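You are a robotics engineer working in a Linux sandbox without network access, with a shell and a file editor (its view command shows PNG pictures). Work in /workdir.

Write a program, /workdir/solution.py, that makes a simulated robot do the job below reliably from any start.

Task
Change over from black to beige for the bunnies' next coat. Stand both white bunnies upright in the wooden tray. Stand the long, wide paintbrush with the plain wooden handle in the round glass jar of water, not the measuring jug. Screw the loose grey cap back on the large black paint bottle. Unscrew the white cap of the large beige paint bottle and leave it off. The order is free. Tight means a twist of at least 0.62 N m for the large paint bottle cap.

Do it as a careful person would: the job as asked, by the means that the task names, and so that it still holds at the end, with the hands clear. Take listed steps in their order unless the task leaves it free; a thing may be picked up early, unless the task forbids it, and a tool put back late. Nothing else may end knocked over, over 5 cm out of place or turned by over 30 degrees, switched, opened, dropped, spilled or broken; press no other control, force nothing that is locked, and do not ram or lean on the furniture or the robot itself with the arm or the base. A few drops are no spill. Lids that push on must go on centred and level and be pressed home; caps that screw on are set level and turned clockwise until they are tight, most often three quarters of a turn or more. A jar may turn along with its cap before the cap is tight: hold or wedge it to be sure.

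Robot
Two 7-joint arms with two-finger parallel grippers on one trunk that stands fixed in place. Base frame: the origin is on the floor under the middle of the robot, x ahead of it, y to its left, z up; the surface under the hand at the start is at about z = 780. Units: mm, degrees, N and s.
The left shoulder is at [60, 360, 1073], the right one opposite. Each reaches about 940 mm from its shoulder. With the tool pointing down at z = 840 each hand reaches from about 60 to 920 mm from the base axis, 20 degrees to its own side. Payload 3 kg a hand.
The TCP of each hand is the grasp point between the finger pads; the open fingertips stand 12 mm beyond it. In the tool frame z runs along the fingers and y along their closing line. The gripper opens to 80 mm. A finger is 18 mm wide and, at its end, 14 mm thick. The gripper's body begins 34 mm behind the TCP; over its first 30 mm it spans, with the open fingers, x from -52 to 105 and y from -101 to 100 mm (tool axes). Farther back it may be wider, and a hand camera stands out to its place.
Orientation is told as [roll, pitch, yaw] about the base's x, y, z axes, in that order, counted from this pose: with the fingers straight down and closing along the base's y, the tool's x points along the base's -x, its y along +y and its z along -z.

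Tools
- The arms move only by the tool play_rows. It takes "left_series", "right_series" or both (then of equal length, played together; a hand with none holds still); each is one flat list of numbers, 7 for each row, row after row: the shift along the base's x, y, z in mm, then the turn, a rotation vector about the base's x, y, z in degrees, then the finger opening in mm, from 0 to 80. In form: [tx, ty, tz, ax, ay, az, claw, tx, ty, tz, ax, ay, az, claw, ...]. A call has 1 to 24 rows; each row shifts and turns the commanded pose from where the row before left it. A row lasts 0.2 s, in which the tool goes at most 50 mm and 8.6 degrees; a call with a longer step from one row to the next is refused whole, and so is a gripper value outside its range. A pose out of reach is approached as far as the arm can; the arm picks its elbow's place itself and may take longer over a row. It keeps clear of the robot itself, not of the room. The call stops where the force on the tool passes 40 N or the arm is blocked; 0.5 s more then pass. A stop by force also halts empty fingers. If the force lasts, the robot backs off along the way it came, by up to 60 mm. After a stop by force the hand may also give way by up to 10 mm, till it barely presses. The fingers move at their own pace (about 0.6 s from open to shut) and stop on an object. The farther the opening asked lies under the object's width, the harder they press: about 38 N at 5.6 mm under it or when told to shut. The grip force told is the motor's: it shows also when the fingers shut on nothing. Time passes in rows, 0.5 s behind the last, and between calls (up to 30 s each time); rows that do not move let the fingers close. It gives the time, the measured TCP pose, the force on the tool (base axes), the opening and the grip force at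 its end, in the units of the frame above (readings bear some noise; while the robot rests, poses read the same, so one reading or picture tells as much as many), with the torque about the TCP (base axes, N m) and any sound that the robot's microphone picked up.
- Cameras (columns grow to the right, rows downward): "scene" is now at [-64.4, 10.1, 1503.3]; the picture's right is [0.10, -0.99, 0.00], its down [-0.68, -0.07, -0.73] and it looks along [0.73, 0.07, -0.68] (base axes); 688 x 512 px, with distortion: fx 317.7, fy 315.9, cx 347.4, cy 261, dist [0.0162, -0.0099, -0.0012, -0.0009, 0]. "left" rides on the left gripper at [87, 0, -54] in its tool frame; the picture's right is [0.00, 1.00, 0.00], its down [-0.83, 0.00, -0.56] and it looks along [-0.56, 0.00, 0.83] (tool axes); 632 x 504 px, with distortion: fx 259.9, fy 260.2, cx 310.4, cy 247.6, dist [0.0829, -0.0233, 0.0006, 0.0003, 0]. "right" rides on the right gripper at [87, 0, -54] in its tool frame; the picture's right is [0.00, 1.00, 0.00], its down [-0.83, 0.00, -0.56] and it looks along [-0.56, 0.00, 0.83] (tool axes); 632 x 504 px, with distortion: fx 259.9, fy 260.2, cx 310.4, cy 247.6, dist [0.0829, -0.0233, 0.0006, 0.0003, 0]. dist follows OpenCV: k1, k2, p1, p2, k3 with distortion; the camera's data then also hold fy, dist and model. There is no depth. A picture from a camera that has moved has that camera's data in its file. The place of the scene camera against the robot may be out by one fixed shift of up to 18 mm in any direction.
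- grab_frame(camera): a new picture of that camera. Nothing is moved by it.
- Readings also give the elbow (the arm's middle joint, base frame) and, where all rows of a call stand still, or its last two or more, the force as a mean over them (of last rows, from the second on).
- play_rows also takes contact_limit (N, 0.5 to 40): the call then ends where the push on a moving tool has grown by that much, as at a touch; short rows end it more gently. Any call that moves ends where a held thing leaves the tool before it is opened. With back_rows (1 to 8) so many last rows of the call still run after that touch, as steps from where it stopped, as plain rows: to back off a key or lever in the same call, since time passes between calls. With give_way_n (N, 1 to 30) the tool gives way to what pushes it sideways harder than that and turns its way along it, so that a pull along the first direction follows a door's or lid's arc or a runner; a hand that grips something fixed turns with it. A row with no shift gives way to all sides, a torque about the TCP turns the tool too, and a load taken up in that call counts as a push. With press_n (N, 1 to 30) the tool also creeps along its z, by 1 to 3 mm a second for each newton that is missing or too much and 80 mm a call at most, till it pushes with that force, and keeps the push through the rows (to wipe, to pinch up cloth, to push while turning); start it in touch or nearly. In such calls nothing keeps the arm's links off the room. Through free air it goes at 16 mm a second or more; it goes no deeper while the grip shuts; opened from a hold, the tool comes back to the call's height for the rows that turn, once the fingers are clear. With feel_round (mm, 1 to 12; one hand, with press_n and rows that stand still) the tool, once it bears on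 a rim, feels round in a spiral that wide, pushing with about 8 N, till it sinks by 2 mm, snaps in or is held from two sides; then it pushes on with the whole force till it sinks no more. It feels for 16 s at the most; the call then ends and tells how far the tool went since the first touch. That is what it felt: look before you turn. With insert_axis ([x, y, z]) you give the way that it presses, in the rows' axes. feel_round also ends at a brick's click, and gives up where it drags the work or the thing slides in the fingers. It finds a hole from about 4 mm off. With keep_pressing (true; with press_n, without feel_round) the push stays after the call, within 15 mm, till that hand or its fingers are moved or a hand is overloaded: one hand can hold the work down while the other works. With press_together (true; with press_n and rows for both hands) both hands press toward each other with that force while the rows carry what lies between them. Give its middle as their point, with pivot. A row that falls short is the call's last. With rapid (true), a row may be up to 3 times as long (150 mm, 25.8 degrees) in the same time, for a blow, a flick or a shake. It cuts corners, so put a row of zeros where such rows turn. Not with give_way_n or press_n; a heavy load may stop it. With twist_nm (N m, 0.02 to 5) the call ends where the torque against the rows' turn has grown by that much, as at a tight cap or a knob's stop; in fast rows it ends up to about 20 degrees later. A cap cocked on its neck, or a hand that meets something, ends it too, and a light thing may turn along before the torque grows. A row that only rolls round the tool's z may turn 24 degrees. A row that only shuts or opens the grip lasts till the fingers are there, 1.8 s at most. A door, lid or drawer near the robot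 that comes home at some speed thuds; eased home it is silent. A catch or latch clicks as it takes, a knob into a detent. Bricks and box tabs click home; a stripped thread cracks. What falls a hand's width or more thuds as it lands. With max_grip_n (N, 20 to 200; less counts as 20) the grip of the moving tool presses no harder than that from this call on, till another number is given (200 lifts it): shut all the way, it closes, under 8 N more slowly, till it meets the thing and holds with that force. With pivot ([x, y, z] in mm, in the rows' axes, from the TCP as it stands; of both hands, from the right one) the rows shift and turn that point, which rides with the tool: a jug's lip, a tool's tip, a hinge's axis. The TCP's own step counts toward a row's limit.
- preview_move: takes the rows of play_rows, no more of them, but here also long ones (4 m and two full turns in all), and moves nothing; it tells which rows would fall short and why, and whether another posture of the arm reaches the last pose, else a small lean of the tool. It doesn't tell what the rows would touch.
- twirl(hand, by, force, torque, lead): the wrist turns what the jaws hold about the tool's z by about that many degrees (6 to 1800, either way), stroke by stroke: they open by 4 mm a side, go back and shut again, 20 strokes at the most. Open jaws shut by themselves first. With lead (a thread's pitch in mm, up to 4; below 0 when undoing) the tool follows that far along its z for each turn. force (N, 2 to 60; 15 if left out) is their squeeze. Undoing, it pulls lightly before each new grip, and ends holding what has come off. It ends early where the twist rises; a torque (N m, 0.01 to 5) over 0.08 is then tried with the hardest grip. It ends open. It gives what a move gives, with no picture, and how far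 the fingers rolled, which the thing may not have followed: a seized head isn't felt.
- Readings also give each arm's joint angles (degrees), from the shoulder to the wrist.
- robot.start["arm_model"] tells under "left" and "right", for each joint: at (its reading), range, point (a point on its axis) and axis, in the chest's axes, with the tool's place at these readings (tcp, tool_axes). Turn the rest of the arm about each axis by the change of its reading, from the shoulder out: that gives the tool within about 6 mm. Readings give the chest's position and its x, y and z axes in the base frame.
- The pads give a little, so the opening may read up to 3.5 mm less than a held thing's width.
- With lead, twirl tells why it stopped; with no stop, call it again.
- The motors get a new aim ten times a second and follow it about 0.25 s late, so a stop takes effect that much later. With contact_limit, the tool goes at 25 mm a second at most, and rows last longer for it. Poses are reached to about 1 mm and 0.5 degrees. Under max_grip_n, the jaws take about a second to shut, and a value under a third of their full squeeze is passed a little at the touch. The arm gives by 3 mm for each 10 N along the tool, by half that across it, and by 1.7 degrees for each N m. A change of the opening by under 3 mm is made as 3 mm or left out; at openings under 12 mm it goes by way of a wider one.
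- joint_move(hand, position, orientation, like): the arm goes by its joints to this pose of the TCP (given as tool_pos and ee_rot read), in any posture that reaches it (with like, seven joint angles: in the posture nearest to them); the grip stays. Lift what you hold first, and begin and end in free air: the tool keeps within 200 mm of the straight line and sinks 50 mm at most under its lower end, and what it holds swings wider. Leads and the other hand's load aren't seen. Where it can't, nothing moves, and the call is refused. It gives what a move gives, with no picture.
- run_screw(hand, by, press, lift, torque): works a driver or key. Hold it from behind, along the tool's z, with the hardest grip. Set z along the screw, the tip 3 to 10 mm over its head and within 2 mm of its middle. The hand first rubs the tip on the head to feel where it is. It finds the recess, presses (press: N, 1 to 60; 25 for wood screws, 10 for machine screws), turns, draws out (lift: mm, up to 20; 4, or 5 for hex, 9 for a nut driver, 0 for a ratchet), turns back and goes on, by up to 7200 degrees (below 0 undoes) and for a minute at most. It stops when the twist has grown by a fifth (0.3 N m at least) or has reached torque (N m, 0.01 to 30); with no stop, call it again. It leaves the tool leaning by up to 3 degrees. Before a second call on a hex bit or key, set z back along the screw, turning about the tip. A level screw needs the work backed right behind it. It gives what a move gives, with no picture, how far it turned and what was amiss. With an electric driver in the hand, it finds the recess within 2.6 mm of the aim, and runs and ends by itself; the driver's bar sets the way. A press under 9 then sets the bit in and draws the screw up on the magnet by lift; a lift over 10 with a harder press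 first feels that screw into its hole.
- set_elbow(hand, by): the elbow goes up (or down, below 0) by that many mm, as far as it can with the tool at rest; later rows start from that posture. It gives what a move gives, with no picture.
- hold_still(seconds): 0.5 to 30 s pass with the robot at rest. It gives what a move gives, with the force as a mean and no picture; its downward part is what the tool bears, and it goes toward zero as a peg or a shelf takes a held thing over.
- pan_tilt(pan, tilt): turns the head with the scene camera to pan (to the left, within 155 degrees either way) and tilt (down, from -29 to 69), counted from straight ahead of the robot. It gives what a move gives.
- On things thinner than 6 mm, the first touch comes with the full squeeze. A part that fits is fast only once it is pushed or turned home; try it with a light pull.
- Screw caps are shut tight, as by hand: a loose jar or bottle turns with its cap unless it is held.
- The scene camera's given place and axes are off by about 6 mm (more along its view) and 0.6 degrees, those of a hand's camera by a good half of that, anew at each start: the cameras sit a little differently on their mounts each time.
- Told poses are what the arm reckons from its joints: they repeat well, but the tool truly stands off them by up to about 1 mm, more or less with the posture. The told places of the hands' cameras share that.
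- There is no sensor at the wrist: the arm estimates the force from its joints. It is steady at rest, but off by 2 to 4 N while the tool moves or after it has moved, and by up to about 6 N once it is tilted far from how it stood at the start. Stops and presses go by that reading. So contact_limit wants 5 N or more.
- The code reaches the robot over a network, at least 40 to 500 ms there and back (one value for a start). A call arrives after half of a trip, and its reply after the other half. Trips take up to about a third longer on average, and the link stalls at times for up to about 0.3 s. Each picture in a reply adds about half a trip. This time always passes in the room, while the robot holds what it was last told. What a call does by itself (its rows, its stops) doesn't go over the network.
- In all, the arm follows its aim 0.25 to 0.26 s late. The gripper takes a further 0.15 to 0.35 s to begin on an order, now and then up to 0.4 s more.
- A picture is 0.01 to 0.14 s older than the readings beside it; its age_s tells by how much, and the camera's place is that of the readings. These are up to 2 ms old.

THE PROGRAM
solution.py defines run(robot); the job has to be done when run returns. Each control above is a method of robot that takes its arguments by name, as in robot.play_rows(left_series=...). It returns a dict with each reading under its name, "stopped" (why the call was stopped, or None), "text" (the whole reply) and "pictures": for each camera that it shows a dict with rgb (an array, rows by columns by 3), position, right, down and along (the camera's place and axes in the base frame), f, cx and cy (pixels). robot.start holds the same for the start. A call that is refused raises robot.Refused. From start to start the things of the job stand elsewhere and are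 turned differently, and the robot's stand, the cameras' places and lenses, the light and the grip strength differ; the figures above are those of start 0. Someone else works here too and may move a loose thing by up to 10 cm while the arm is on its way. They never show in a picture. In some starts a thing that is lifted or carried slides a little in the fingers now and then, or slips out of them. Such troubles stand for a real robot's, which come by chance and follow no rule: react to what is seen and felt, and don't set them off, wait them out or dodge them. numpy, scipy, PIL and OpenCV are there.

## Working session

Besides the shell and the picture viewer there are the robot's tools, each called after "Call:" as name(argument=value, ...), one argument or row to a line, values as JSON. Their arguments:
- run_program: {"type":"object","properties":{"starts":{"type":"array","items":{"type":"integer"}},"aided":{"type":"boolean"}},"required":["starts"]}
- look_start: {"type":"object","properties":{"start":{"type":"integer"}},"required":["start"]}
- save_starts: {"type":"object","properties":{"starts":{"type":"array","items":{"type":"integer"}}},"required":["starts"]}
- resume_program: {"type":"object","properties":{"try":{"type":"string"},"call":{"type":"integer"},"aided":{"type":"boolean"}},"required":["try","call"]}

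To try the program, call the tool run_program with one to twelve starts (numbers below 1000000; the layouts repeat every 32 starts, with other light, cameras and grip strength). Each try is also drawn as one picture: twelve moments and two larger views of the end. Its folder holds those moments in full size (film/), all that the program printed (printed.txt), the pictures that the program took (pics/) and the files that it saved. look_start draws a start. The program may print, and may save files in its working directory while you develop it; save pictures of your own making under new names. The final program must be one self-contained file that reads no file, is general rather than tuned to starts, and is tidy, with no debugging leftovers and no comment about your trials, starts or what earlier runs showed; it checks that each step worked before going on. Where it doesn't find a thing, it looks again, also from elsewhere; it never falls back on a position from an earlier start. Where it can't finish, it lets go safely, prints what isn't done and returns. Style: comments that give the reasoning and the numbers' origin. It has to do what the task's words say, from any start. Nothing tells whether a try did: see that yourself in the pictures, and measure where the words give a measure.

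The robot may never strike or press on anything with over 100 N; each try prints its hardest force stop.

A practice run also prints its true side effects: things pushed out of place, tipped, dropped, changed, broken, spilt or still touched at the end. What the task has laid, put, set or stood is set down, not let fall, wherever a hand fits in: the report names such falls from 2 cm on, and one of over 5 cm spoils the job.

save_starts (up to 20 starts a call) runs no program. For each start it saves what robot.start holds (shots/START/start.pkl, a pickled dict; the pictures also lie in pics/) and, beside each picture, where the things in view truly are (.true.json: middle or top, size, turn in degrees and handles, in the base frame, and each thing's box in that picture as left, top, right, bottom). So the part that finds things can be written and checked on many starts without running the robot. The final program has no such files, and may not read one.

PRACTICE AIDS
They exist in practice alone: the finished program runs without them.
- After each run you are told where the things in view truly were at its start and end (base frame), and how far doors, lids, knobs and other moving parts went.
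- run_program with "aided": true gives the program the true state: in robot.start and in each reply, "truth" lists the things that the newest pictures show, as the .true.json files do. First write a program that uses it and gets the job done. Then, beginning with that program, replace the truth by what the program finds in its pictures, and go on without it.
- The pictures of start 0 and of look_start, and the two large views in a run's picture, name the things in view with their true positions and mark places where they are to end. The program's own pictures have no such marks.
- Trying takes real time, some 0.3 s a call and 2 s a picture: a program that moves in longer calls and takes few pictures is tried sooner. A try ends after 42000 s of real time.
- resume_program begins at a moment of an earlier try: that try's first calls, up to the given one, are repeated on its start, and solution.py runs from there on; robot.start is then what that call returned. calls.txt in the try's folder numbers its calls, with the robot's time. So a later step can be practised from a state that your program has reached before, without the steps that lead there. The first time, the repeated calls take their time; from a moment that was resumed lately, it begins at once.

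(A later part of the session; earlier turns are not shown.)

```bash
cd /workdir && cat src/p3.py src/p4.py
```

```text
# ----------------------------------------------------------------------- arms

def block(*spans):
    """Points that fill a box, at most 14 mm apart."""
    return grid(*(np.linspace(a, b, int(np.ceil(abs(b - a) / 14)) + 1) for a, b in spans))


def hand_points(opening):
    """Points that fill a hand, in its tool frame. Sizes are from pictures of the other hand."""
    parts = [block((-18, 18), (-104, 104), (-34, -62)),         # palm
             block((-25, 25), (-104, 104), (-76, -145))[::3],
             ring(31, -90),                                     # flange and wrist
             *(ring(45, z, 20) for z in range(-107, -260, -25)),
             block((-52, -30), (-15, 15), (-44, -80)),          # box on the back
             block((30, 97), (-12, 12), (-46, -80)),            # camera and its bracket
             block((108, 108), (-12, 12), (-63, -80))]
    for z, thickness in ((12, 14), (0, 15), (-12, 19), (-24, 24)):
        finger = block((-9, 9), (opening / 2, opening / 2 + thickness), (z, z))
        parts += [finger, finger * [1, -1, 1]]
    return np.vstack(parts)


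class Chain:
    """An arm's kinematics, for many postures at once."""

    def __init__(self, model, chest):
        self.at, (self.low, self.high) = np.array(model["at"]), np.transpose(model["range"])
        self.low[2], self.high[2] = -60, 60     # keeps the elbow up and away from the other arm
        self.points, self.axes = np.add(model["point"], chest), unit(model["axis"])
        self.tcp, self.tool_axes = np.add(model["tcp"], chest), np.transpose(model["tool_axes"])

    def forward(self, angles):
        """The TCP, the tool's axes, and each joint's place and axis."""
        turned, shift, points, axes = np.eye(3)[None], np.zeros((len(angles), 3)), [], []
        for point, axis, change in zip(self.points, self.axes, (angles - self.at).T):
            points.append(turned @ point + shift)
            turned = turned @ Rotation.from_rotvec(np.outer(change, axis), degrees=True).as_matrix()
            axes.append(turned @ axis)
            shift = points[-1] - turned @ point
        return turned @ self.tcp + shift, turned @ self.tool_axes, np.stack(points, 1), np.stack(axes, 1)

    def links(self, angles):
        """Points along the middle of the forearm and the wrist, for each posture."""
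        tcp, _, joints, _ = self.forward(angles)
        return np.concatenate([np.linspace(joints[:, 3], joints[:, 5], 8, axis=1),
                               np.linspace(joints[:, 6], (joints[:, 6] + tcp) / 2, 2, axis=1)], 1)

    def solve(self, tools, angles):
        """Postures for the tool poses, and the degrees left to the nearest joint limit."""
        middle, half = (self.high + self.low) / 2, (self.high - self.low) / 2
        for left in range(30, 0, -1):
            tcp, tool_axes, points, axes = self.forward(angles)
            twist = Rotation.from_matrix(tools[:, :3, :3] @ tool_axes.transpose(0, 2, 1))
            error = np.c_[(tools[:, :3, 3] - tcp) / 300, twist.as_rotvec()]     # 300 mm to a radian
            effects = np.concatenate([np.cross(axes, tcp[:, None] - points) / 300, axes], 2)
            jacobian = effects.transpose(0, 2, 1)
            # The spare joint is used to ease away from the limits, but not in the last steps.
            ease = -0.3 * ((angles - middle) / half)[..., None] ** 5 * (left > 6)
            step = (effects @ np.linalg.solve(jacobian @ effects + 1e-3 * np.eye(6),
                                              error[..., None] - jacobian @ ease) + ease)[..., 0]
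            step /= np.maximum(1, np.abs(step).max(1, keepdims=True) / 0.4)
            angles = np.clip(angles + np.degrees(step), self.low, self.high)
        reached = np.linalg.norm(error, axis=1) < 0.01
        return angles, (half - np.abs(angles - middle)).min(1) * reached


class Load:
    """A thing in the fingers: its pose in the tool frame, and the tool pose it was taken at."""

    def __init__(self, shape, place, tool, width, opening):
        self.shape, self.origin, self.width, self.opening = shape, tool, width, opening
        self.pose = np.linalg.inv(tool) @ place

    @property
    def hulls(self):
        """A cloud of points round each of its balls, in the tool frame."""
        ways = unit(grid(*[[-1, 0, 1]] * 3))
        return [apply(self.pose, ball[:3] + ball[3] * ways) for ball in self.shape.balls]


class Arm:
    """One arm. Every move is reckoned from the measured pose, so errors do not add up."""

    def __init__(self, robot, name):
        self.robot, self.name, self.readings = robot, name, robot.start
        self.side = 1 if name == "left" else -1
        self.chain = Chain(robot.start["arm_model"][name], robot.start["chest position"])
        self.shoulder = self.chain.points[0]
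        self.parking = upright_tool([400, 500 * self.side], 1060, 0)
        self.mount, self.claw, self.load = MOUNT, OPEN, None
        self.failed = []        # tool poses that it did not get to

    def read(self, key):
        return np.array(self.readings[f"{self.name}_{key}"], float)

    @property
    def pose(self):
        axes = Rotation.from_euler("xyz", self.read("ee_rot"), degrees=True).as_matrix()
        return pose(self.read("tool_pos"), axes @ DOWN)

    @property
    def points(self):
        """The hand and its load, in the tool frame."""
        return np.vstack([hand_points(self.read("opening")), *(self.load.hulls if self.load else [])])

    @property
    def balls(self):
        """The hand and the forearm as an obstacle to the other arm."""
        hand, links = apply(self.pose, self.points), self.chain.links(self.read("joint angles")[None])[0]
        return [(*point, 8) for point in hand] + [(*point, 60) for point in links[:-1]]

    def undersides(self, angles):
        """Points under the forearm for each posture. At the wrist it juts 130 mm inwards."""
        _, _, joints, axes = self.chain.forward(angles)
        wrist, inwards, back = joints[:, 5], -self.side * axes[:, 5], unit(joints[:, 3] - joints[:, 5])
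        middles = np.stack([wrist + a * inwards + b * back
                            for a, b in ((0, 0), (45, 0), (85, 0), (70, 70), (30, 150), (0, 230))], 1)
        half_ball = np.vstack([ring(54, -15), ring(40, -40, 10), ring(15, -54, 4)])
        return (middles[:, :, None] + half_ball).reshape(len(angles), -1, 3)

    def coordinates(self, tool):
        """Place, lean and yaw of a pose; the yaw is unwrapped to what the last joint allows."""
        lean = lean_of(-tool[:3, 2])
        yaw = azimuth(turn(*lean).T @ -tool[:3, 0])
        middle = azimuth(tool[:3, 3] - self.shoulder) - 45 * self.side      # of its travel
        return np.r_[tool[:3, 3], lean, middle + (yaw - middle + 180) % 360 - 180]

    def postures(self, tools):
        """Postures with the elbow up and their joint travel left, which is nought if out of reach."""
        seeds = []
        for tool in tools:
            way = azimuth(tool[:3, 3] - self.shoulder)
            seeds.append([-self.side * way, 20, 0, 110, 0, 80,
                          self.side * (self.coordinates(tool)[6] - way)])
        angles, margins = self.chain.solve(tools, np.array(seeds))
        # The last joint turns 164 degrees either way from -45; more would take a swung elbow.
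        return angles, np.clip(164 - np.abs(np.array(seeds)[:, 6] + 45), 0, margins)

    def path(self, start, goal, step):
        """Poses from start to goal, at most step mm and 7 degrees apart (a row allows 8.6)."""
        a, b = self.coordinates(start), self.coordinates(goal)
        count = max(1, np.linalg.norm((b - a)[:3]) / step, np.linalg.norm((b - a)[3:]) / 7)
        return np.array([pose(at[:3], turn(*at[3:6]) @ turn(z=at[6]) @ DOWN)
                         for at in np.linspace(a, b, int(np.ceil(count)) + 1)])

    def play(self, rows, **limits):
        """Play rows of shift and turn; returns why they were stopped, or None."""
        for first in range(0, len(rows), 24):
            series = [float(value) for row in rows[first:first + 24] for value in (*row, self.claw)]
            self.readings = self.robot.play_rows(**{f"{self.name}_series": series}, **limits)
            if self.readings["stopped"]:
                break
        opening = self.read("opening")
        if self.load and opening < 3:
            self.load = None
            raise Trouble(f"the load slipped out of the {self.name} hand")
        if self.load and opening < self.load.width - 5:
            self.load.width = opening
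            raise Trouble(f"the load slid half out of the {self.name} hand")
        return self.readings["stopped"]

    def feel(self, goal, step, **limits):
        """Move towards a pose; returns why the move was stopped, or None."""
        path = self.path(self.pose, goal, step)
        rows = [[*(b - a)[:3, 3], *turn_between(a, b)] for a, b in zip(path, path[1:])]
        return self.play(rows + [[0] * 6] * 2, **limits)       # two still rows to settle

    def move(self, goal, step=40, **limits):
        """Move to a pose through what ought to be free air."""
        stopped = self.feel(goal, step, **limits)
        if not stopped and np.linalg.norm((self.pose - goal)[:3, 3]) > 1.5:
            stopped = self.feel(goal, step, **limits)       # rows carry over an earlier push
        off = np.linalg.norm((self.pose - goal)[:3, 3]), np.linalg.norm(turn_between(self.pose, goal))
        if stopped or off[0] > 6 or off[1] > 4:
            self.failed.append(goal)
            raise Trouble(f"the {self.name} hand did not get to its goal: {stopped or 'it fell short'}")

    def grip(self, opening):
        """Open or shut the fingers; returns the opening that they get to."""
        self.claw, self.load = opening, None
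        self.play([[0] * 6] * 4)
        return float(self.read("opening"))

    def twist(self, degrees, count, sink=0, **limits):
        """Sink, turn about the vertical, and return how far it went and why it was stopped."""
        before, rows = self.pose, np.zeros((count, 6))
        rows[0, 2], rows[:, 5] = -sink, degrees / count
        stopped = self.play(rows, **limits)
        return turn_between(before, self.pose)[2], stopped

    def swing(self, goal, like):
        """Go to a pose by the joints, in the posture nearest to the given one."""
        angles = Rotation.from_matrix(goal[:3, :3] @ DOWN).as_euler("xyz", degrees=True)
        self.readings = self.robot.joint_move(hand=self.name, position=goal[:3, 3].tolist(),
                                              orientation=angles.tolist(), like=like.tolist())

    def straighten(self):
        """Bring the spare joint back, for under rows it drifts from move to move.

        In stages of 22 degrees the tool strays by no more than 5 mm meanwhile.
        """
        tool, now = self.pose, self.read("joint angles")
        best, margin = self.postures(tool[None])
        off = np.abs(best - now).max()
        if off > 15 and margin[0]:
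            with suppress(self.robot.Refused):      # the arm then goes on as it is
                for like in np.linspace(now, best[0], int(np.ceil(off / 22)) + 1)[1:]:
                    self.swing(tool, like)

    def snap(self):
        picture = self.robot.grab_frame(camera=self.name)["pictures"][self.name]
        return View(picture, self.pose, float(self.read("opening")), self.mount,
                    self.load.hulls if self.load else ())


# ------------------------------------------------------------------- planning

HOVER = 55          # a hand comes in and leaves along its fingers for this far
STROKE = 72         # degrees of one turn of the wrist: 24 slow rows
CAP_GRIP = 924      # TCP height for turning a cap, which spans 907 to 931 when it is on
BACK = pose([0, 0, -HOVER])
FACINGS = (DOWN, turn(z=180) @ DOWN)    # the camera on one side of a grasp or on the other

# A tool pose in a thing's own frame. The fingers come in at the opening and should then
# shut to about the width. The cost is in the points that merits() gives.
Grasp = namedtuple("Grasp", "pose opening width cost")
# A way to pick a thing up; tool is the grasp's pose in the base frame.
Choice = namedtuple("Choice", "merit arm grasp tool")


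def bunny_grasps(bunny):
    """Upright: across the head, with the palm just over the ears, or else from nose to tail.

    Lying: round the body, along the axis that it has to be turned about, or else any
    way that gets it out of a corner. Where room is short, the fingers open less.
    """
    ways = []       # tool pose, width and cost
    for facing in FACINGS:
        if bunny.rest:
            rest = BUNNY.rests[bunny.rest]
            axis = np.abs(rest[2, :2]).argmin()
            middle, yaw = apply(rest, [2, 0, 21]), azimuth(rest[:, axis]) + 90
            middle[2] = max(middle[2], 18)
            for lean in range(-60, 61, 5):
                tool = pose(middle, turn(z=yaw) @ turn(y=lean) @ facing)
                ways.append((np.linalg.inv(rest) @ tool, (54, 34)[axis], 0))
            for twist, lean, higher in product(range(-75, 91, 15), (-15, 0, 15), (2, 7)):
                tool = pose(middle + higher * UP, turn(z=yaw + twist) @ turn(y=lean) @ facing)
                ways.append((np.linalg.inv(rest) @ tool, 48, 10 + higher + abs(twist) / 6))
            continue
        for twist, lean, roll in product((-24, -12, 0, 12, 24), range(-30, 31, 15), (-15, 0, 15)):
            tool = pose([-12, 0, 29], turn(z=twist) @ turn(y=lean) @ turn(x=roll) @ facing)
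            ways.append((tool, 26, abs(twist) / 6 + abs(lean) / 6 + abs(roll) / 3))
        for lean in range(-30, 31, 15):
            ways.append((pose([1, 0, 28], turn(z=90) @ turn(y=lean) @ facing), 54, 18 + abs(lean) / 6))
    return [Grasp(tool, min(OPEN, width + slack), width, cost + extra)
            for tool, width, cost in ways for slack, extra in ((30, 0), (14, 10))]


def cap_grasps(cap):
    """Across the wall, the fingertips 4 mm above the bench or past the middle of a cap on its side.

    The cap may sit a little off the middle of the 18 mm wide pads. To tip it over,
    the hand has to lean far.
    """
    unrest, height = np.linalg.inv(cap.shape.rests[cap.rest]), 27 if cap.rest == 1 else 16
    leans = range(-60, 61, 6) if cap.rest else range(-30, 31, 6)
    return [Grasp(unrest @ pose([aside, 0, height + abs(lean) / 15], turn(y=lean) @ facing), 72, 51,
                  abs(aside) + (0 if cap.rest else abs(lean) / 2))
            for facing, lean, aside in product(FACINGS, leans, (-4, 0, 4))]


def brush_grasps(_):
    """On the handle, best 165 mm from the tip and so well out of the jar, the camera to its end."""
    return [Grasp(pose([Brush.TIP - reach, 0, 13.5 + abs(lean) / 10], turn(y=lean) @ DOWN), 36, 9,
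                  abs(reach - 165) / 6 + abs(lean) / 3)
            for reach, lean in product(range(65, 246, 10), range(-30, 31, 15))]


def holding_pose(bottle, way):
    """A hand round a bottle's waist, coming from that azimuth with its camera underneath.

    At this height and 20 degrees of dip the camera clears the bench and the palm
    clears the other hand's fingers by about 10 mm each. The TCP stays 5 mm short
    of the axis to keep the palm off the bottle.
    """
    axes = turn(z=way + 180) @ turn(y=-70) @ DOWN
    return pose(bottle.spot + 5 * heading(way) + 93 * UP, axes)


def tray_places(tray, others):
    """Upright poses on the tray's floor, best off its middle so that two bunnies fit."""
    places = []
    for along, across in product((-90, -60, -30, 30, 60, 90), (-16, 0, 16)):
        spot = apply(tray.pose, [along, across, Tray.FLOOR])
        if all(np.linalg.norm((spot - other.spot)[:2]) > 75 for other in others):
            cost = abs(abs(along) - 60) / 10 + abs(across) / 4
            places += [(pose(spot, turn(z=yaw)), cost) for yaw in range(0, 360, 30)]
    return places


def jar_places(jar):
    """Poses of the brush in the jar, its tip at the foot of the wall.

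    It comes to rest on the far lip 34 degrees from the vertical; a little steeper
    keeps it off the lip until it is let go.
    """
    return [(pose(jar.spot, turn(z=way)) @ Brush.standing([26, 0, 8], slope), (66 - slope) / 2)
            for way, slope in product(range(0, 360, 10), (60, 66))]


def spare_places(thing, bench, room, arms):
    """Poses for a thing on bare bench, the nearer to where it is now the better.

    The front of the bench is preferred: farther back lies paper, which looks bare
    but is dragged along by opening fingers.
    """
    spots = np.insert(bench.spots(25), 2, TABLE, axis=1)
    bare = (bench.inset > 60) & (cv2.erode(bench.bare, disc(36)) > 0)
    roomy = room.gaps(np.array([pose(at) for at in spots]), ring(40, 2)) > 12
    spots = spots[bare[cell_of(spots)] & roomy]
    costs = np.linalg.norm(spots - thing.spot, axis=1) / 25 + 20 * (spots[:, 0] > bench.front + 215)
    chosen = []
    for i in np.argsort(costs):
        if len(chosen) < 24 and all(np.linalg.norm(spots[i] - spots[k]) > 45 for k in chosen):
            chosen.append(i)
    footings = [(pose(spots[i], turn(z=yaw)), costs[i]) for i in chosen for yaw in range(0, 360, 30)]
    if thing.rest and thing.shape is BUNNY:
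        return righting_places(thing, footings, room, arms)
    if thing.rest:
        return tipping_places(thing, footings)
    under = thing.shape.balls[:, :3] * [1, 1, 0] + 9 * UP
    gaps = room.gaps(np.array([place for place, _ in footings]), under)
    return [(place, cost) for (place, cost), gap in zip(footings, gaps)
            if gap > 12 and bench.inset[cell_of(apply(place, under))].min() > 20]


def righting_places(bunny, footings, room, arms):
    """Poses for a lying bunny on the footings.

    It has to turn by more than the hand can lean without touching the bench, so it
    is set down up to 25 degrees short of upright: it rocks onto its base from 34.
    Failing that it is laid where a hand can lean far over its ears to take it anew.
    """
    hinge, rest = unit(np.cross(bunny.pose[2, :3], UP)), BUNNY.rests[bunny.rest]
    places = [(footing @ pose(17 * np.sin(np.radians(tilt)) * UP, turn(*tilt * hinge)), cost + tilt / 2)
              for footing, cost in footings for tilt in (15, 20, 25)]
    lying = np.array([footing for footing, _ in footings]) @ rest
    leaning = [grasp.pose for grasp in bunny_grasps(bunny) if not grasp.cost
               and abs(lean_of(-(rest @ grasp.pose)[:3, 2]) @ rest[:3, :3] @ hinge - 50) < 2.5]
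    onward = np.max([merits(arm, lying @ tool, OPEN, room) for arm in arms for tool in leaning], 0)
    return places + [(place, cost + 30 - max(merit, -60))
                     for place, (_, cost), merit in zip(lying, footings, onward)]


def tipping_places(cap, footings):
    """Poses for a fallen cap, a quarter turn nearer to upright or, failing that, as it is.

    Onto its rim it settles from a tilt; on its side it has to be set square.
    """
    ways = [(90, 0), (180, 30)] if cap.rest == 2 else [(0, 0), (12, 4), (24, 8), (90, 30)]
    return [(footing @ Cap.tipped(angle), cost + extra) for footing, cost in footings for angle, extra in ways]


def merits(arm, tools, opening, room):
    """Points for each tool pose: for room round the hand and forearm, and for joint travel left.

    A pose that touches something or is nearly out of reach gets minus infinity;
    one with all the room that counts gets nought.
    """
    hand = hand_points(opening)
    gaps, merit = room.gaps(tools, np.vstack([hand, apply(BACK, hand)])), np.full(len(tools), -np.inf)
    free = np.flatnonzero(gaps)
    if len(free):
        aloft = tools[free] @ BACK
        aloft[:, 2, 3] = 1010       # where the hand passes above the bottles
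        angles, margins = arm.postures(tools[free])
        margins = np.minimum(margins, arm.postures(aloft)[1] + 5)
        gaps = np.minimum(gaps[free], room.gaps_at(arm.undersides(angles)))
        points = 96 / Room.GAPS[-1] - 96 / np.maximum(gaps, 1) + np.minimum(margins - 25, 0) / 2
        merit[free] = np.where((margins > 8) & (gaps > 0), points, -np.inf)
    for failed in arm.failed:
        merit -= 15 * (np.linalg.norm((tools - failed)[:, :3] * [150, 150, 1, 1], axis=(1, 2)) < 70)
    return merit - np.maximum(0, -arm.side * tools[:, 1, 3]) / 15      # each arm to its own side


def best_place(arm, places, held, opening, room):
    """The best of places (poses and costs) for a thing held so: its merit and the tool pose."""
    tools = np.array([place for place, _ in places]) @ np.linalg.inv(held)
    merit = merits(arm, tools, opening, room) - [cost for _, cost in places]
    return merit.max(), tools[merit.argmax()]


def choices(arms, thing, grasps, room):
    """A Choice for each arm and grasp, best first."""
    spun, found = thing.pose @ np.array([pose(axes=turn(z=spin)) for spin in thing.shape.spins]), []
    for arm, opening in product(arms, {grasp.opening for grasp in grasps}):
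        alike = [grasp for grasp in grasps if grasp.opening == opening]
        tools = np.array([spun @ grasp.pose for grasp in alike])
        table = merits(arm, np.vstack(tools), opening, room).reshape(len(alike), -1)
        found += [Choice(row.max() - grasp.cost, arm, grasp, poses[row.argmax()])
                  for row, grasp, poses in zip(table, alike, tools)]
    return sorted(found, key=lambda choice: -choice.merit)


def best_transfer(ranked, places, room):
    """The one of the ranked choices that does best at both ends, with its merit for both."""
    best, good = Choice(-np.inf, None, None, None), 0
    cheapest = min((cost for _, cost in places), default=np.inf)
    for merit, arm, grasp, tool in ranked[:80]:
        if merit - cheapest <= best.merit + 2 or good == 12:
            break
        placing = best_place(arm, places, np.linalg.inv(grasp.pose), grasp.opening, room)[0]
        good += placing > -15
        if merit + placing > best.merit:
            best = Choice(merit + placing, arm, grasp, tool)
    return best


def best_hold(arms, bottle, cap, room):
    """The arm that holds a bottle, the arm that turns its cap, and the holder's azimuth.

    If the cap lies on the bench, the turner has to fetch it past the holder.
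    """
    best, choice = -np.inf, None
    for holder, turner in (arms, arms[::-1]):
        ways = holder.side * np.arange(15, 181, 7.5)
        holding = np.array([holding_pose(bottle, way) for way in ways])
        turning = [np.array([upright_tool(bottle.spot, CAP_GRIP, way + end) for way in ways])
                   for end in (-STROKE / 2, STROKE / 2)]
        merit = np.min([merits(holder, holding, OPEN, room)]
                       + [merits(turner, tools, OPEN, room) for tools in turning], 0)
        merit -= np.abs(np.abs(ways) - 85) / 8      # straight from the side is the easiest way in
        links = holder.chain.links(holder.postures(holding)[0])
        if cap:
            turning.append(upright_tool(cap.spot, 800, azimuth(cap.spot - turner.shoulder))[None])
            near = [np.linalg.norm((apply(tool, hand_points(OPEN)) - cap.spot)[:, :2], axis=1).min()
                    for tool in holding]
            merit -= np.maximum(0, np.subtract(150, near)) / 3
        for tools in turning:
            others = turner.chain.links(turner.postures(tools)[0])
            between = np.linalg.norm(links[:, :, None] - others[:, None], axis=3).min((1, 2))
            merit -= np.maximum(0, 170 - between) / 2       # links are some 120 mm thick
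        if merit.max() > best:
            best, choice = merit.max(), (holder, turner, ways[merit.argmax()])
    if choice is None:
        raise Trouble("there is no room to hold the bottle")
    return choice
```

```bash
cd /workdir && sed -n 1,270p src/p5.py
```

```text
# -------------------------------------------------------------------- the job

KINDS = {"tray": [TRAY], "jar": [JAR], "brush": [BRUSH], "grey cap": GREY_CAPS, "white cap": WHITE_CAPS,
         "black bottle": [BLACK_OPEN, BLACK_CAPPED], "beige bottle": [BEIGE_CAPPED, BEIGE_OPEN],
         "first bunny": [BUNNY], "second bunny": [BUNNY]}
BUNNIES = ("first bunny", "second bunny")
TIGHT = 0.9     # N m: the 0.62 asked for and twice the scatter of the torque reading
TRIES = 6       # how often a step is begun before it is given up
# Places and yaws from which the left hand surveys the bench; the right one mirrors them.
# The last looks across, to show the labels of bottles that the others see from straight above.
OUTLOOKS = [(400, 500, 1060, 15), (400, 170, 1060, 0), (640, 170, 1060, 0), (380, 70, 1130, -70)]


class Job:
    def __init__(self, robot):
        self.arms = [Arm(robot, "left"), Arm(robot, "right")]
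        self.things = {}        # the latest sighting of each thing that is not in a hand
        self.leads = {}         # other places to look for it
        self.sought = [name for name in KINDS if name != "white cap"]   # that one only if it is dropped
        self.bench, self.surveys = None, 0
        self.set_down = []      # where bunnies have been set in the tray
        self.holder = None      # the arm that holds a bottle
        self.screwed, self.tight = 0, False     # how far the grey cap has been turned

    # ------------------------------------------------------------- looking

    def floor(self, spots):
        """Height of what a thing would stand on at these spots."""
        heights = np.full(len(spots), TABLE)
        if "tray" in self.things:
            inside = np.abs(apply(np.linalg.inv(self.things["tray"].pose), np.c_[spots, heights]))
            heights += Tray.FLOOR * (inside[:, :2] < [140, 65]).all(1)
        return heights

    def find(self, name, views, around=None):
        """Sightings of a thing in the views, best first."""
        found = []
        for shape in KINDS[name]:
            carried = isinstance(shape, (Bunny, Cap, Brush))
            floor = self.floor if carried else lambda spots: np.full(len(spots), TABLE)
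            found += search(shape, views, self.bench.spots(shape.pitch, around), floor,
                            8 if around is None else 4)
        for view in views:
            view.maps.clear()       # they are large, and the next thing needs others
        twins = [self.things[other] for other in BUNNIES
                 if name in BUNNIES and other != name and other in self.things]
        return sorted((one for one in found if all(one.gap(twin) > 30 for twin in twins)),
                      key=lambda one: -one.score)

    def survey(self):
        """Look over the whole bench, from somewhat different angles each time."""
        views, swing = [], (0, 20, -20)[self.surveys % 3]
        if self.bench:
            self.clear_hands()
        for arm in self.arms:
            arm.move(arm.parking)
            arm.straighten()
        for arm in self.arms:
            own = []
            for x, y, z, yaw in OUTLOOKS:
                arm.move(pose([x, y * arm.side, z], turn(z=(yaw + swing) * arm.side) @ turn(y=10) @ DOWN))
                own.append(arm.snap())
            arm.move(arm.parking)
            if not self.surveys:
                arm.mount = calibrate_mount(own)
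                for view in own:
                    view.mount = arm.mount
            views += own
        self.bench, self.surveys = Bench(views), self.surveys + 1
        earlier = {name: [self.things.pop(name)] for name in self.sought if name in self.things}
        for name in self.sought:
            found = self.find(name, views)
            self.leads[name] = earlier.get(name, []) + found
            if found and (found[0].sure or name in BUNNIES):
                self.things[name] = found[0]
        self.bench.note_clutter(self.things.values())

    def close_views(self, thing, arm):
        """Three pictures of a thing from just above it, from different sides."""
        line = (thing.spot - arm.shoulder) * [1, 1, 0]
        over = arm.shoulder + unit(line) * np.clip(np.linalg.norm(line), 340, 760)     # in easy reach
        height = max(970, (thing.balls[:, 2] + thing.balls[:, 3]).max() + 70)
        views = []
        for yaw in azimuth(line) + np.array([-55, 0, 55]):
            tool = upright_tool(over - 20 * heading(yaw), height, yaw)
            self.travel(arm, self.lowest_clear(arm, tool, tool, height)[0])
            views.append(arm.snap())
        return views

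    def inspect(self, name, arm=None):
        """Look at a thing from close by; if it is not there, follow the other leads."""
        leads, tried = ([self.things[name]] if name in self.things else []) + self.leads[name], []
        while leads and len(tried) < 4:
            lead = leads.pop(0)
            if any(lead.gap(other) < 30 for other in tried):
                continue
            tried.append(lead)
            free = [one for one in self.arms if one is not self.holder]
            looker = arm or min(free, key=lambda one: np.linalg.norm(one.shoulder - lead.spot))
            found = [one for one in self.find(name, self.close_views(lead, looker), lead.spot) if one.sure]
            near = [one for one in found if one.gap(lead) < 40 and one.score > found[0].score - 0.3]
            if near:
                self.things[name] = near[0]
                return near[0]
            leads = found[:1] + leads
        self.things.pop(name, None)
        raise Trouble(f"the {name} was not found")

    def still_there(self, name, arm):
        """Whether a picture from where the hand is now shows the thing where it was."""
        views, before = [arm.snap()], self.things[name]
        now, shape = polish(before, views), before.shape
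        rivals = [one for one in self.find(name, views, before.spot)
                  if one.gap(before) > shape.play and one.edges > now.edges and one.score > now.score]
        return now.gap(before) < shape.play and now.edges > shape.least[1] and not rivals

    # -------------------------------------------------------------- moving

    def room(self, *without):
        """The room that the things, but for the named ones, and the holding arm leave."""
        others = [thing for name, thing in self.things.items() if name not in without]
        others += [self.holder] if self.holder else []
        return Room(np.maximum(height_map(others), self.bench.clutter))

    def lowest_clear(self, arm, start, goal, lowest):
        """Both poses raised to the lowest level at which the way between them is clear.

        A load is carried low, so that it falls little if it slips. An empty hand
        passes above the bottles, wherever someone may have put them.
        """
        room, points = self.room(), arm.points
        bottom = TABLE + (CLUTTER_HEIGHT + 10 if arm.load else 165)
        for level in range(int(lowest), 1120, 12):
            ends = [raised(end, max(0, level - end[2, 3])) for end in (start, goal)]
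            path = arm.path(*ends, 15)
            if (path[:, 2, :3] @ points.T + path[:, 2, 3:]).min() > bottom and room.gaps(path, points).min() >= 18:
                break
        return ends

    def travel(self, arm, goal):
        """Up, across and straight down to a pose, the other arm being out of the way."""
        for other in self.arms:
            if other not in (arm, self.holder) and apart(other.pose, other.parking) > 20:
                self.travel_alone(other, other.parking)
        self.travel_alone(arm, goal)

    def travel_alone(self, arm, goal):
        start, end = self.lowest_clear(arm, arm.pose, goal, 830)
        step = 25 if arm.load else 40
        if start[2, 3] > arm.pose[2, 3] + 1:
            arm.move(start, step)
        arm.move(end, step)
        arm.straighten()
        if end[2, 3] > goal[2, 3] + 1:
            arm.move(goal, step, contact_limit=10)

    def approach(self, name, plan):
        """Go to the pose that plan() gives, and plan anew if the thing has been moved meanwhile."""
        misled = False      # whether the single picture has proved wrong against three
        for _ in range(4):
            arm, tool, choice = plan()
            self.travel(arm, tool)
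            if misled or self.still_there(name, arm):
                return arm, choice
            before = self.things[name]
            misled = self.inspect(name, arm).gap(before) < before.shape.play
        raise Trouble(f"the {name} is not where it seemed to be")

    def pick(self, name, grasps, places, arms):
        """Pick a thing up so that it can be put at one of the places; returns the arm.

        Where that is too cramped or too far, or the thing has fallen over, it is
        set down on bare bench instead, and None is returned.
        """
        def plan():
            thing, room = self.things[name], self.room(name)
            ranked = choices(arms, thing, grasps(thing), room)
            best = direct = best_transfer(ranked, [] if thing.rest else places(), room)
            if direct.merit < -40:
                aside = best_transfer(ranked, spare_places(thing, self.bench, room, arms), room)
                best = direct if direct.merit > aside.merit - 15 else aside
            if best.arm is None:
                raise Trouble(f"there is no room to grasp the {name}")
            best.arm.grip(best.grasp.opening)
            return best.arm, best.tool @ BACK, (best.grasp, best.tool, best is direct)

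        arm, (grasp, tool, direct) = self.approach(name, plan)
        arm.move(tool, 5, contact_limit=8)
        width = arm.grip(0)
        if abs(width - grasp.width) > 2 + 0.25 * grasp.width:
            raise Trouble(f"the {name} is not in the fingers as it should be")
        thing = self.things.pop(name)
        arm.load = Load(thing.shape, tool @ np.linalg.inv(grasp.pose), arm.pose, width, grasp.opening)
        arm.move(raised(arm.pose, 25), 6)
        if direct:
            return arm
        self.put_aside(arm, name, thing)
        self.inspect(name)
        return None

    def fetch(self, name, grasps, places, arms):
        """Pick a thing up, after righting or moving it if need be; returns the arm."""
        for _ in range(4):
            arm = self.pick(name, grasps, places, arms)
            if arm:
                return arm
        raise Trouble(f"no good hold on the {name} was found")

    def upright_cap(self, name):
        """Look at a loose cap, and turn it back onto its rim if it has fallen otherwise."""
        self.inspect(name)
        for _ in range(5):
            if not self.things[name].rest:
                return self.things[name]
            self.pick(name, cap_grasps, list, self.arms)
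        raise Trouble(f"the {name} could not be turned upright")

    def place_for(self, arm, places, *without):
        """The tool pose that puts the load at the best of the places."""
        merit, tool = best_place(arm, places, arm.load.pose, arm.load.opening, self.room(*without))
        if merit == -np.inf:
            raise Trouble("there is no room to set the load down")
        return tool

    def lower(self, arm, tool, early):
        """Lower the load until it touches, which may be at most so many mm above the pose."""
        touched = arm.feel(raised(tool, -12), 1.6, contact_limit=6)
        if not touched or arm.pose[2, 3] > tool[2, 3] + early:
            raise Trouble("the load did not touch down where it should")

    def let_go(self, arm, name):
        """Open, note where the thing has been left, and draw back along the fingers."""
        load = arm.load
        left = arm.pose @ load.pose
        rest = int(np.argmax([way[2, :3] @ left[2, :3] for way in load.shape.rests]))
        footing = left @ np.linalg.inv(load.shape.rests[rest])
        spot = [*footing[:2, 3], self.floor(footing[None, :2, 3])[0]]
        self.things[name] = Sighting(load.shape, spot, azimuth(footing[:, 0]), rest)
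        arm.grip(load.opening)
        arm.move(arm.pose @ BACK, 12)

    def put_aside(self, arm, name, thing):
        """Set the load down on bare bench near where the thing was."""
        tool = self.place_for(arm, spare_places(thing, self.bench, self.room(), self.arms))
        self.travel(arm, raised(tool, 32))
        self.lower(arm, tool, 30)
        self.let_go(arm, name)

    def retire(self, arm):
        """Put back what an arm holds, open its fingers and park it."""
        if arm.load:
            origin = arm.load.origin
            if apart(arm.pose, origin) > 5:
                self.travel_alone(arm, raised(origin, 32))
            arm.feel(raised(origin, -10), 1.6, contact_limit=6)
        if arm.pose[2, 3] < 965:
            arm.grip(min(OPEN, arm.read("opening") + 30))
            arm.feel(arm.pose @ BACK, 12)
        self.holder = None if arm is self.holder else self.holder
        try:
            self.travel_alone(arm, arm.parking)
        except Trouble:     # a joint is at its limit; high up there is room to swing the arm round
            arm.feel(raised(arm.pose, 1100 - arm.pose[2, 3]), 20)
            arm.swing(raised(arm.parking, 40), arm.postures(arm.parking[None])[0][0])
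        arm.grip(OPEN)

    def clear_hands(self):
        """The holder leaves last: the other hand is above it."""
```

```bash
cd /workdir && sed -n 271,520p src/p5.py; cat dev/tail.py dev/lib.py dev/sum.sh dev/ed.py
```

```text
        for arm in sorted(self.arms, key=lambda one: one is self.holder):
            self.retire(arm)

    # --------------------------------------------------------------- steps
    # Each looks first, does nothing if it is done already, and returns whether it was.

    def in_tray(self, name):
        """Whether a bunny stands in the tray, and was set there rather than fell there."""
        bunny = self.things[name]
        inside = np.abs(apply(np.linalg.inv(self.things["tray"].pose), bunny.spot))
        return (not bunny.rest and (inside[:2] < [120, 45]).all()
                and any(bunny.gap(left) < 30 for left in self.set_down))

    def stand_bunnies(self):
        for name in ("tray", *BUNNIES):
            self.inspect(name)

        def hardship(name):
            """The freer or nearer one goes first and is then out of the other's way."""
            bunny = self.things[name]
            merit = choices(self.arms, bunny, bunny_grasps(bunny), self.room(name))[0].merit
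            return bunny.gap(self.things["tray"]) / 30 + 20 * (bunny.rest > 0) - merit

        todo = [name for name in BUNNIES if not self.in_tray(name)]
        for name in sorted(todo, key=hardship):
            twin = BUNNIES[name == BUNNIES[0]]

            def places():
                return tray_places(self.things["tray"], [self.things[twin]])

            def plan():
                tool = self.place_for(arm, places())
                return arm, raised(tool, 50), tool

            arm = self.fetch(name, bunny_grasps, lambda: [] if self.things[name].rest else places(), self.arms)
            _, tool = self.approach("tray", plan)
            arm.move(raised(tool, 26), 5, contact_limit=8)
            self.lower(arm, tool, 12)       # the rim is 16 mm above the floor
            self.let_go(arm, name)
            self.set_down.append(self.things[name])
            self.retire(arm)
        return not todo

    def take_hold(self, name, cap=None):
        """Hold a bottle from the side; returns the other arm and the holder's azimuth."""
        def plan():
            holder, turner, way = best_hold(self.arms, self.things[name], cap, self.room(name))
            return holder, holding_pose(self.things[name], way) @ BACK, (turner, way)

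        holder, (turner, way) = self.approach(name, plan)
        holder.move(holding_pose(self.things[name], way), 5, contact_limit=8)
        if abs(holder.grip(0) - 48) > 5:
            raise Trouble(f"the {name} is not in the fingers as it should be")
        self.holder, views = holder, []
        for end in (-STROKE / 2, STROKE / 2):       # the fingers may have shifted it a little
            self.travel(turner, upright_tool(self.things[name].spot, 1000, way + end))
            views.append(turner.snap())
        self.things[name] = polish(self.things[name], views)
        return turner, way

    def regrip(self, arm, bottle, way, sense):
        """Take a cap on its bottle anew for a stroke in that sense; returns the idle torque.

        The torque reading includes the joint's friction, so it is taken after a short
        run in the sense of the stroke. The fingers stay within 40 degrees of square
        to the holding hand; at about 50 they would meet it.
        """
        arm.grip(64)
        arm.move(upright_tool(bottle.spot, CAP_GRIP, way - sense * (STROKE / 2 + 3)))
        arm.twist(6 * sense, 2)
        idle = arm.read("torque")[2]
        if abs(arm.grip(0) - 51) > 4:
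            raise Trouble("the cap is not in the fingers as it should be")
        return idle

    def screw_tight(self, arm, bottle, way):
        """Turn the cap until it resists, then from a fresh grip in small steps until it is tight."""
        idles, resists = [], False
        for _ in range(16):
            idles.append(self.regrip(arm, bottle, way, -1))
            if not resists:
                # Sinking by 2 mm presses the cap onto its thread with some 6 N.
                turned, resists = arm.twist(-STROKE, 24, sink=2, twist_nm=0.6)
                self.screwed -= turned
                continue
            # The hands give by 4 degrees for each N m, and at some angles the bottle
            # slips in its holder for up to 15 degrees.
            for step in range(16):
                self.screwed -= arm.twist(-1.5, 1, sink=0 if step else 4)[0]
                if arm.read("torque")[2] - np.median(idles) > TIGHT:
                    if self.screwed > 250:      # the thread takes nearly a full turn
                        return
                    self.unscrew(arm, bottle, way, self.screwed + STROKE)   # cocked: let it drop level
                    self.screwed = 0
                    break
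            resists = False
        raise Trouble("the grey cap did not get tight")

    def unscrew(self, arm, bottle, way, degrees):
        """Turn a cap back by at least so much, slowly in the stroke that loosens it."""
        for stroke in range(int(np.ceil(degrees / STROKE))):
            self.regrip(arm, bottle, way, 1)
            arm.twist(STROKE, 9 if stroke else 24)

    def cap_at_hand(self):
        """The loose grey cap; if the holding arm would cover it, it is first moved across."""
        bottle, cap = self.things["black bottle"], self.upright_cap("grey cap")
        _, turner, _ = best_hold(self.arms, bottle, cap, self.room("black bottle"))
        if turner.side * (cap.spot[1] - bottle.spot[1]) > -20:
            return cap
        across = Sighting(cap.shape, bottle.spot + [-150, 150 * turner.side, 0])
        places = spare_places(across, self.bench, self.room("grey cap"), self.arms)
        self.put_aside(self.fetch("grey cap", cap_grasps, lambda: places, self.arms), "grey cap", across)
        return self.inspect("grey cap")

    def close_black(self):
        bottle = self.inspect("black bottle")
        capped = bottle.shape is BLACK_CAPPED
        if capped and self.tight:
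            return True
        turner, way = self.take_hold("black bottle", None if capped else self.cap_at_hand())
        bottle = self.things["black bottle"]
        if capped:
            turner.move(upright_tool(bottle.spot, CAP_GRIP, way + STROKE / 2), 5, contact_limit=8)
        else:
            self.screwed, self.tight = 0, False
            above = [(pose(bottle.spot + 220 * UP, turn(z=yaw)), 0) for yaw in range(0, 360, 30)]
            self.fetch("grey cap", cap_grasps, lambda: above, [turner])
            # A cap rests on the start of the thread 130 mm up, or 13 mm higher on the lip.
            held = np.linalg.inv(turner.load.pose)
            tool = pose(bottle.spot + 130 * UP, turn(z=way - azimuth(held[:3, 1]) + 90)) @ held
            self.travel(turner, raised(tool, 32))
            self.lower(turner, tool, 22)
            if turner.pose[2, 3] > tool[2, 3] + 5:      # it has only 1.5 mm of play
                turner.play([[0] * 6] * 5, press_n=10, feel_round=5)
            if turner.pose[2, 3] > tool[2, 3] + 8:
                raise Trouble("the grey cap did not go onto the neck")
        self.things["black bottle"] = Sighting(BLACK_CAPPED, bottle.spot)
        self.screw_tight(turner, bottle, way)
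        self.tight = True
        self.clear_hands()
        return False

    def open_beige(self):
        if self.inspect("beige bottle").shape is BEIGE_OPEN:
            if "white cap" in self.sought:
                self.upright_cap("white cap")
            return True
        turner, way = self.take_hold("beige bottle")
        bottle = self.things["beige bottle"]
        turner.move(upright_tool(bottle.spot, CAP_GRIP, way - STROKE / 2), 5, contact_limit=8)
        # The thread is a turn and a quarter long; from then on a light pull tells if it is off.
        for degrees in (500, 140, 140, 280):
            self.unscrew(turner, bottle, way, degrees)
            on = turner.pose
            if not turner.feel(raised(on, 14), 2, contact_limit=10):
                break
        else:
            raise Trouble("the white cap did not come off")
        cap = Sighting(WHITE_CAPS[0], bottle.spot + (turner.pose[2, 3] - on[2, 3] + 130) * UP)
        turner.load = Load(cap.shape, cap.pose, turner.pose, 51, 72)
        turner.load.origin = raised(on, 2)
        self.things["beige bottle"] = Sighting(BEIGE_OPEN, bottle.spot)
        self.sought = list(KINDS)
        turner.move(raised(on, 45), 6)
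        self.put_aside(turner, "white cap", cap)
        self.sought.remove("white cap")
        self.clear_hands()
        return False

    def brush_stands(self):
        """Whether the brush is seen to stand in the jar."""
        wet = self.things["wet brush"]
        arm = min(self.arms, key=lambda one: np.linalg.norm(one.shoulder - wet.spot))
        views = self.close_views(wet, arm)
        jars = [jar for jar in self.find("jar", views, wet.spot) if jar.sure]
        guess = Sighting(WET_BRUSH, jars[0].spot if jars else wet.spot)
        self.things["wet brush"] = polish(best_near(guess, views, 6, 3, Brush.yaws, [0]), views)
        return self.things["wet brush"].sure

    def stand_brush(self):
        if "wet brush" in self.things and self.brush_stands():
            return True
        self.things.pop("wet brush", None)
        self.inspect("jar")
        self.inspect("brush")
        arm = self.fetch("brush", brush_grasps, lambda: jar_places(self.things["jar"]), self.arms)

        def plan():
            """The hand hides the jar once the brush is steep, so it looks first with the brush level."""
            tool = self.place_for(arm, jar_places(self.things["jar"]))
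            level = turn(z=azimuth((tool @ arm.load.pose)[:3, 0])) @ arm.load.pose[:3, :3].T
            return arm, pose(self.things["jar"].spot + 195 * UP, level), tool

        _, tool = self.approach("jar", plan)
        along = (tool @ arm.load.pose)[:3, 0]
        # The tip goes in down the jar's middle and then along the brush to the wall.
        middle = pose(-26 * along / np.linalg.norm(along[:2])) @ tool
        self.travel(arm, raised(middle, 65))
        arm.move(middle, 5, contact_limit=6)
        arm.feel(tool, 2, contact_limit=6)
        if np.linalg.norm((arm.pose - tool)[:3, 3]) > 20:
            raise Trouble("the brush did not go into the jar")
        arm.grip(arm.load.opening)
        self.things["wet brush"] = Sighting(WET_BRUSH, self.things["jar"].spot, azimuth(along))
        arm.move(arm.pose @ BACK, 12)
        self.retire(arm)
        return False


def run(robot):
    job = Job(robot)
    # Low things first; the brush comes last because it then stands in the arms' way.
    steps = {"standing the bunnies in the tray": job.stand_bunnies,
             "screwing the grey cap onto the black bottle": job.close_black,
             "taking the white cap off the beige bottle": job.open_beige,
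             "standing the brush in the jar": job.stand_brush}
    queue, undone, tries, lost = list(steps), [], dict.fromkeys(steps, 0), True
    while queue:
        title = queue.pop(0)
        try:
            if lost:
                job.survey()
            lost = False
            if steps[title]():
                continue
            queue.append(title)     # it counts as done only once a fresh look has shown that
        except (Trouble, robot.Refused) as trouble:
            print(f"While {title}: {trouble}.")
            queue.insert(0, title)
            lost = True
        tries[title] += 1
        if tries[title] == TRIES:
            queue.remove(title)
            undone.append(title)
    with suppress(Trouble, robot.Refused):
        job.clear_hands()
    print("Not done: " + "; ".join(undone) + "." if undone else "All done.")


# ---- dev logging
import pickle, time, traceback
_MAXT,_MAXS=5,1500
_L=open('log.txt','w');_meta=[];_T={};_now=[0];_seen=set()
def _log(*a): print('%6.1f'%_now[0],*a,file=_L,flush=True)
def _f(a,n=1): return ' '.join(('%.'+str(n)+'f')%v for v in np.ravel(a))
_NAMES={id(v):k for k,v in list(globals().items()) if isinstance(v,Shape)}
_NAMES.update({id(c):n for n,l in(('GREY_CAP',GREY_CAPS),('WHITE_CAP',WHITE_CAPS)) for c in l})
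_TN={'BUNNY':'bunny figurine','TRAY':'wooden tray','BRUSH':'wide flat paintbrush','JAR':'rinse jar','GREY_CAP':'large paint bottle cap','WHITE_CAP':'large paint bottle cap','WET_BRUSH':'rinse jar'}
def _s(x):
    n=_NAMES[id(x.shape)];out='%s(%s y%.0f r%d c%.2f e%.2f)'%(n,_f(x.spot,0),x.yaw,x.rest,x.colour,x.edges)
    c=apply(x.pose,[0,0,29.5 if x.shape is BUNNY else 0]);ts=_T.get(_TN.get(n,'large paint bottle'),[])
    if ts:
        t=min(ts,key=lambda t:np.linalg.norm((c-t['centre'])[:2]));out+=' err %s'%_f((c-t['centre'])[:2])
    return out
def _truth(r):
    new={}
    for t in r.get('truth') or []:
        if 'centre' in t and t['name'] in (*_TN.values(),'large paint bottle'): new.setdefault(t['name'],[]).append(t)
    for n,ts in new.items():
        for t in ts:
            k=(n,*np.round(np.array(t['centre'])/4),round(t['tilt']/6))
            if not any(o['name']==n and np.linalg.norm(np.subtract(o['centre'],t['centre']))<2.5 and abs(o['tilt']-t['tilt'])<4 and abs((o['yaw']-t['yaw']+180)%360-180)<6 for o in _T.get(n,[])):
                _log('      TRUE',n,_f(t['centre'],0),'yaw',t['yaw'],'tilt',t['tilt'])
        _T[n]=ts+[o for o in _T.get(n,[]) if all(np.linalg.norm(np.subtract(o['centre'],t['centre']))>8 for t in ts)][:4]
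def _wrap(cls,name,after):
    old=getattr(cls,name) if cls else globals()[name]
    def new(*a,**k):
        r=old(*a,**k);after(r,*a,**k);return r
    setattr(cls,name,new) if cls else globals().__setitem__(name,new)
_play=Arm.play
def _p(self,rows,**k):
    if _now[0]>_MAXS: raise _Cap()
    try: return _play(self,rows,**k)
    finally:
        r=self.readings;_now[0]=r['time'];_truth(r);t=r['text']
        if self.load:
            L=self.load;n=_NAMES[id(L.shape)];P=self.pose@L.pose;c=apply(P,[0,0,{'BUNNY':29.5,'BRUSH':5}.get(n,12)]);ts=[x for x in r.get('truth') or [] if x['name']==_TN[n] and 'centre' in x]
            if ts:
                x=min(ts,key=lambda x:np.linalg.norm(c-x['centre']));d=np.r_[(x['centre']-c)@self.pose[:3,:3],x['tilt']-np.degrees(np.arccos(min(1,P[2,2])))]
                if np.abs(d-getattr(L,'dev',0)).max()>4 and np.abs(d[:3]).max()<70: L.dev=d;_log('  SLID',n,_f(d,0),'opening',self.read('opening'),'of',L.width)
        if r['stopped'] or 'leant' in t or 'hardest' in t: _log('   stop',self.name,_f(self.coordinates(self.pose)),'|',' '.join(t.split('head pan')[1].split('\n')[1:])[:260])
Arm.play=_p
def _snap(self):
    r=self.robot.grab_frame(camera=self.name);p=r['pictures'][self.name];_truth(r)
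    v=View(p,self.pose,float(self.read('opening')),self.mount,self.load.hulls if self.load else ())
    q={k:x for k,x in p.items() if k!='rgb'};q.update(truth=r.get('truth'),cam=self.name,tag=traceback.extract_stack()[-2].name,tool=v.tool,opening=v.opening,load=v.load,time=_now[0]);_meta.append(q);pickle.dump(_meta,open('meta.pkl','wb'));v.n=len(_meta)-1
    return v
Arm.snap=_snap
_wrap(Job,'find',lambda r,s,n,v,around=None:_log('  find',n,'v%d+%d'%(v[0].n,len(v)),*[_s(x) for x in r[:2]]))
_wrap(Job,'inspect',lambda r,s,n,*a:_log('inspect',n,_s(r)))
_wrap(Job,'still_there',lambda r,s,n,a:_log('still',n,r))
_wrap(Job,'brush_stands',lambda r,s:_log('wet',r,_s(s.things['wet brush'])))
_wrap(Job,'take_hold',lambda r,s,n,*a:_log('held',_s(s.things[n]),r[1],'q',_f(s.holder.read('joint angles'),0),'ik',_f(s.holder.postures(s.holder.pose[None])[0],0)))
_wrap(Job,'lower',lambda r,s,a,t,w:_log('lowered',_f((a.pose-t)[:3,3])))
_wrap(Job,'travel_alone',lambda r,s,a,g:_log('  at',a.name,_f(a.coordinates(g),0),'q',_f(a.read('joint angles'),0)))
_wrap(Arm,'grip',lambda r,s,o:o==0 and _log('  grip',s.name,r,'F',s.read('grip_force'),'T',s.read('torque')[2]))
_wrap(Arm,'twist',lambda r,s,d,n,**k:_log('  twist',d,'%.1f'%r[0],'T',s.read('torque')[2],'other',s.readings[('left' if s.side<0 else 'right')+'_torque'][2],'F',_f(s.read('ft_force')),'z',s.pose[2,3]))
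_wrap(None,'best_transfer',lambda r,*a:_log('grasp %.0f'%r[0],r[1] and (r[1].name,_f(r[2].pose[:3,3],0),'cost %.0f'%r[2].cost)))
_print=print
class _Cap(BaseException): pass
_nt=[0]
def _init(self,*a):
    Exception.__init__(self,*a);_log('TROUBLE',*a);_nt[0]+=1
    if _nt[0]>=_MAXT: raise _Cap()
Trouble.__init__=_init
_run=run
def run(robot):
    _truth(robot.start);t0=time.process_time()
    try: _run(robot)
    except _Cap: print('DEV CAP')
    finally: print('time %.0f cpu %.0f pictures %d'%(_now[0],time.process_time()-t0,len(_meta)))
import sys,glob,pickle,os,time
sys.path[:0]=['/workdir/dev','/workdir']
from data import load
from mont import mont
for _f in sorted(glob.glob('/workdir/src/p[0-9].py')): exec(compile(open(_f).read(),_f,'exec'))
GREY_CAP,WHITE_CAP=GREY_CAPS[0],WHITE_CAPS[0]
ranked_grasps=choices
def best_grasp(*a): return best_transfer(*a)[:3]
np.set_printoptions(precision=2,suppress=True,linewidth=170)
def views(run,cal=True):
    m=load(run);V=[]
    for p in m:
        v=View(p,p['tool'],p['opening']);v.tag=p['tag'];v.cam=p['cam'];v.truth=p['truth'];v.p=p;V.append(v)
    for h in('left','right'):
        f=run+f'/mount_{h}.npy'
        if not os.path.exists(f) or cal=='new': np.save(f,calibrate_mount([v for v in V if v.cam==h][:3]))
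        for v in V:
            if v.cam==h and cal: v.mount=np.load(f)
    return V
def truth(V):
    T={}
    for v in V:
        for t in v.truth:
            if 'centre' in t: T[(t['name'],tuple(t['centre']))]=t
    g=lambda n:[t for (k,c),t in T.items() if k==n]
    o={'bunnies':g('bunny figurine'),'jar':g('rinse jar')[0],'brush':g('wide flat paintbrush')[0],'tray':g('wooden tray')[0]}
    caps=sorted(g('large paint bottle cap'),key=lambda t:t['centre'][2]);o['cap']=caps[0]
    b=sorted(g('large paint bottle'),key=lambda t:np.hypot(*np.subtract(t['centre'],caps[-1]['centre'])[:2]));o['beige'],o['black']=b[0],b[-1]
    return o
RUNS=sorted(glob.glob('/workdir/runs/010_*'))
def warp(v,o,a,b,w,h,img=None):
    i,j=np.meshgrid(np.arange(w),np.arange(h));P=np.array(o)+i[...,None]*np.array(a)+j[...,None]*np.array(b)
    uv=v.pixels(P.reshape(-1,3))[0].reshape(h,w,2)
    return cv2.remap(v.rgb if img is None else img,uv,None,cv2.INTER_CUBIC)
class Run:
    """lazy views of a full run"""
    def __init__(s,run):
        s.run=run=run if run.startswith('/') else '/workdir/runs/'+run;s.meta=pickle.load(open(run+'/meta.pkl','rb'))
        s.files=[f for f in sorted(glob.glob(run+'/pics/*.png'),key=lambda f:int(os.path.basename(f).split('_')[0])) if not os.path.basename(f).startswith('000_')]
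        s.mount={}
        for h in('left','right'):
            f=run+f'/mount_{h}.npy'
            if not os.path.exists(f): np.save(f,calibrate_mount([s[i] for i in [i for i,m in enumerate(s.meta) if m['cam']==h][:4]]))
            s.mount[h]=np.load(f)
    def __getitem__(s,i):
        if isinstance(i,slice): return [s[k] for k in range(*i.indices(len(s.meta)))]
        p=dict(s.meta[i]);p['rgb']=cv2.imread(s.files[i])[...,::-1].copy()
        v=View(p,p['tool'],p['opening'],s.mount.get(p['cam'],MOUNT),p['load']);v.truth=p['truth'];v.n=i;v.time=p['time'];return v
    def tagged(s,tag): return [i for i,m in enumerate(s.meta) if m['tag']==tag]
def drawn(v,*things,mask=True):
    im=v.rgb[...,::-1].copy()
    if mask: im[v.clear==0]=im[v.clear==0]*[1,.7,.7]
    for t in things:
        P,_=t.shape.outline(apply(np.linalg.inv(t.pose),v.eye))
        for u in v.pixels(apply(t.pose,P))[0]: cv2.circle(im,(int(round(u[0])),int(round(u[1]))),1,(0,0,255),-1)
    return im
def S(x): return '(%.1f %.1f y%.0f r%d c%.2f e%.2f)'%(*x.spot[:2],x.yaw,x.rest,x.colour,x.edges)
#!/bin/sh
# short summary of runs
for d in "$@"; do echo "== $d $(tail -2 $d/printed.txt | tr '\n' ' ')"; grep -E "SLID|TROUBLE|still .* False|wet |held|lowered|grasp -([2-9][0-9]|inf)|sank|leant|hardest" $d/log.txt | sed -e 's/ q .*//' -e 's/; the commanded.*//' | cut -c1-200; grep "twist -1.5" $d/log.txt | awk '{printf "%s ", $6} END {print ""}'; done
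def sub(f,a,b):
    f='/workdir/'+f;s=open(f).read();assert s.count(a)==1,(f,s.count(a),a);open(f,'w').write(s.replace(a,b))
```

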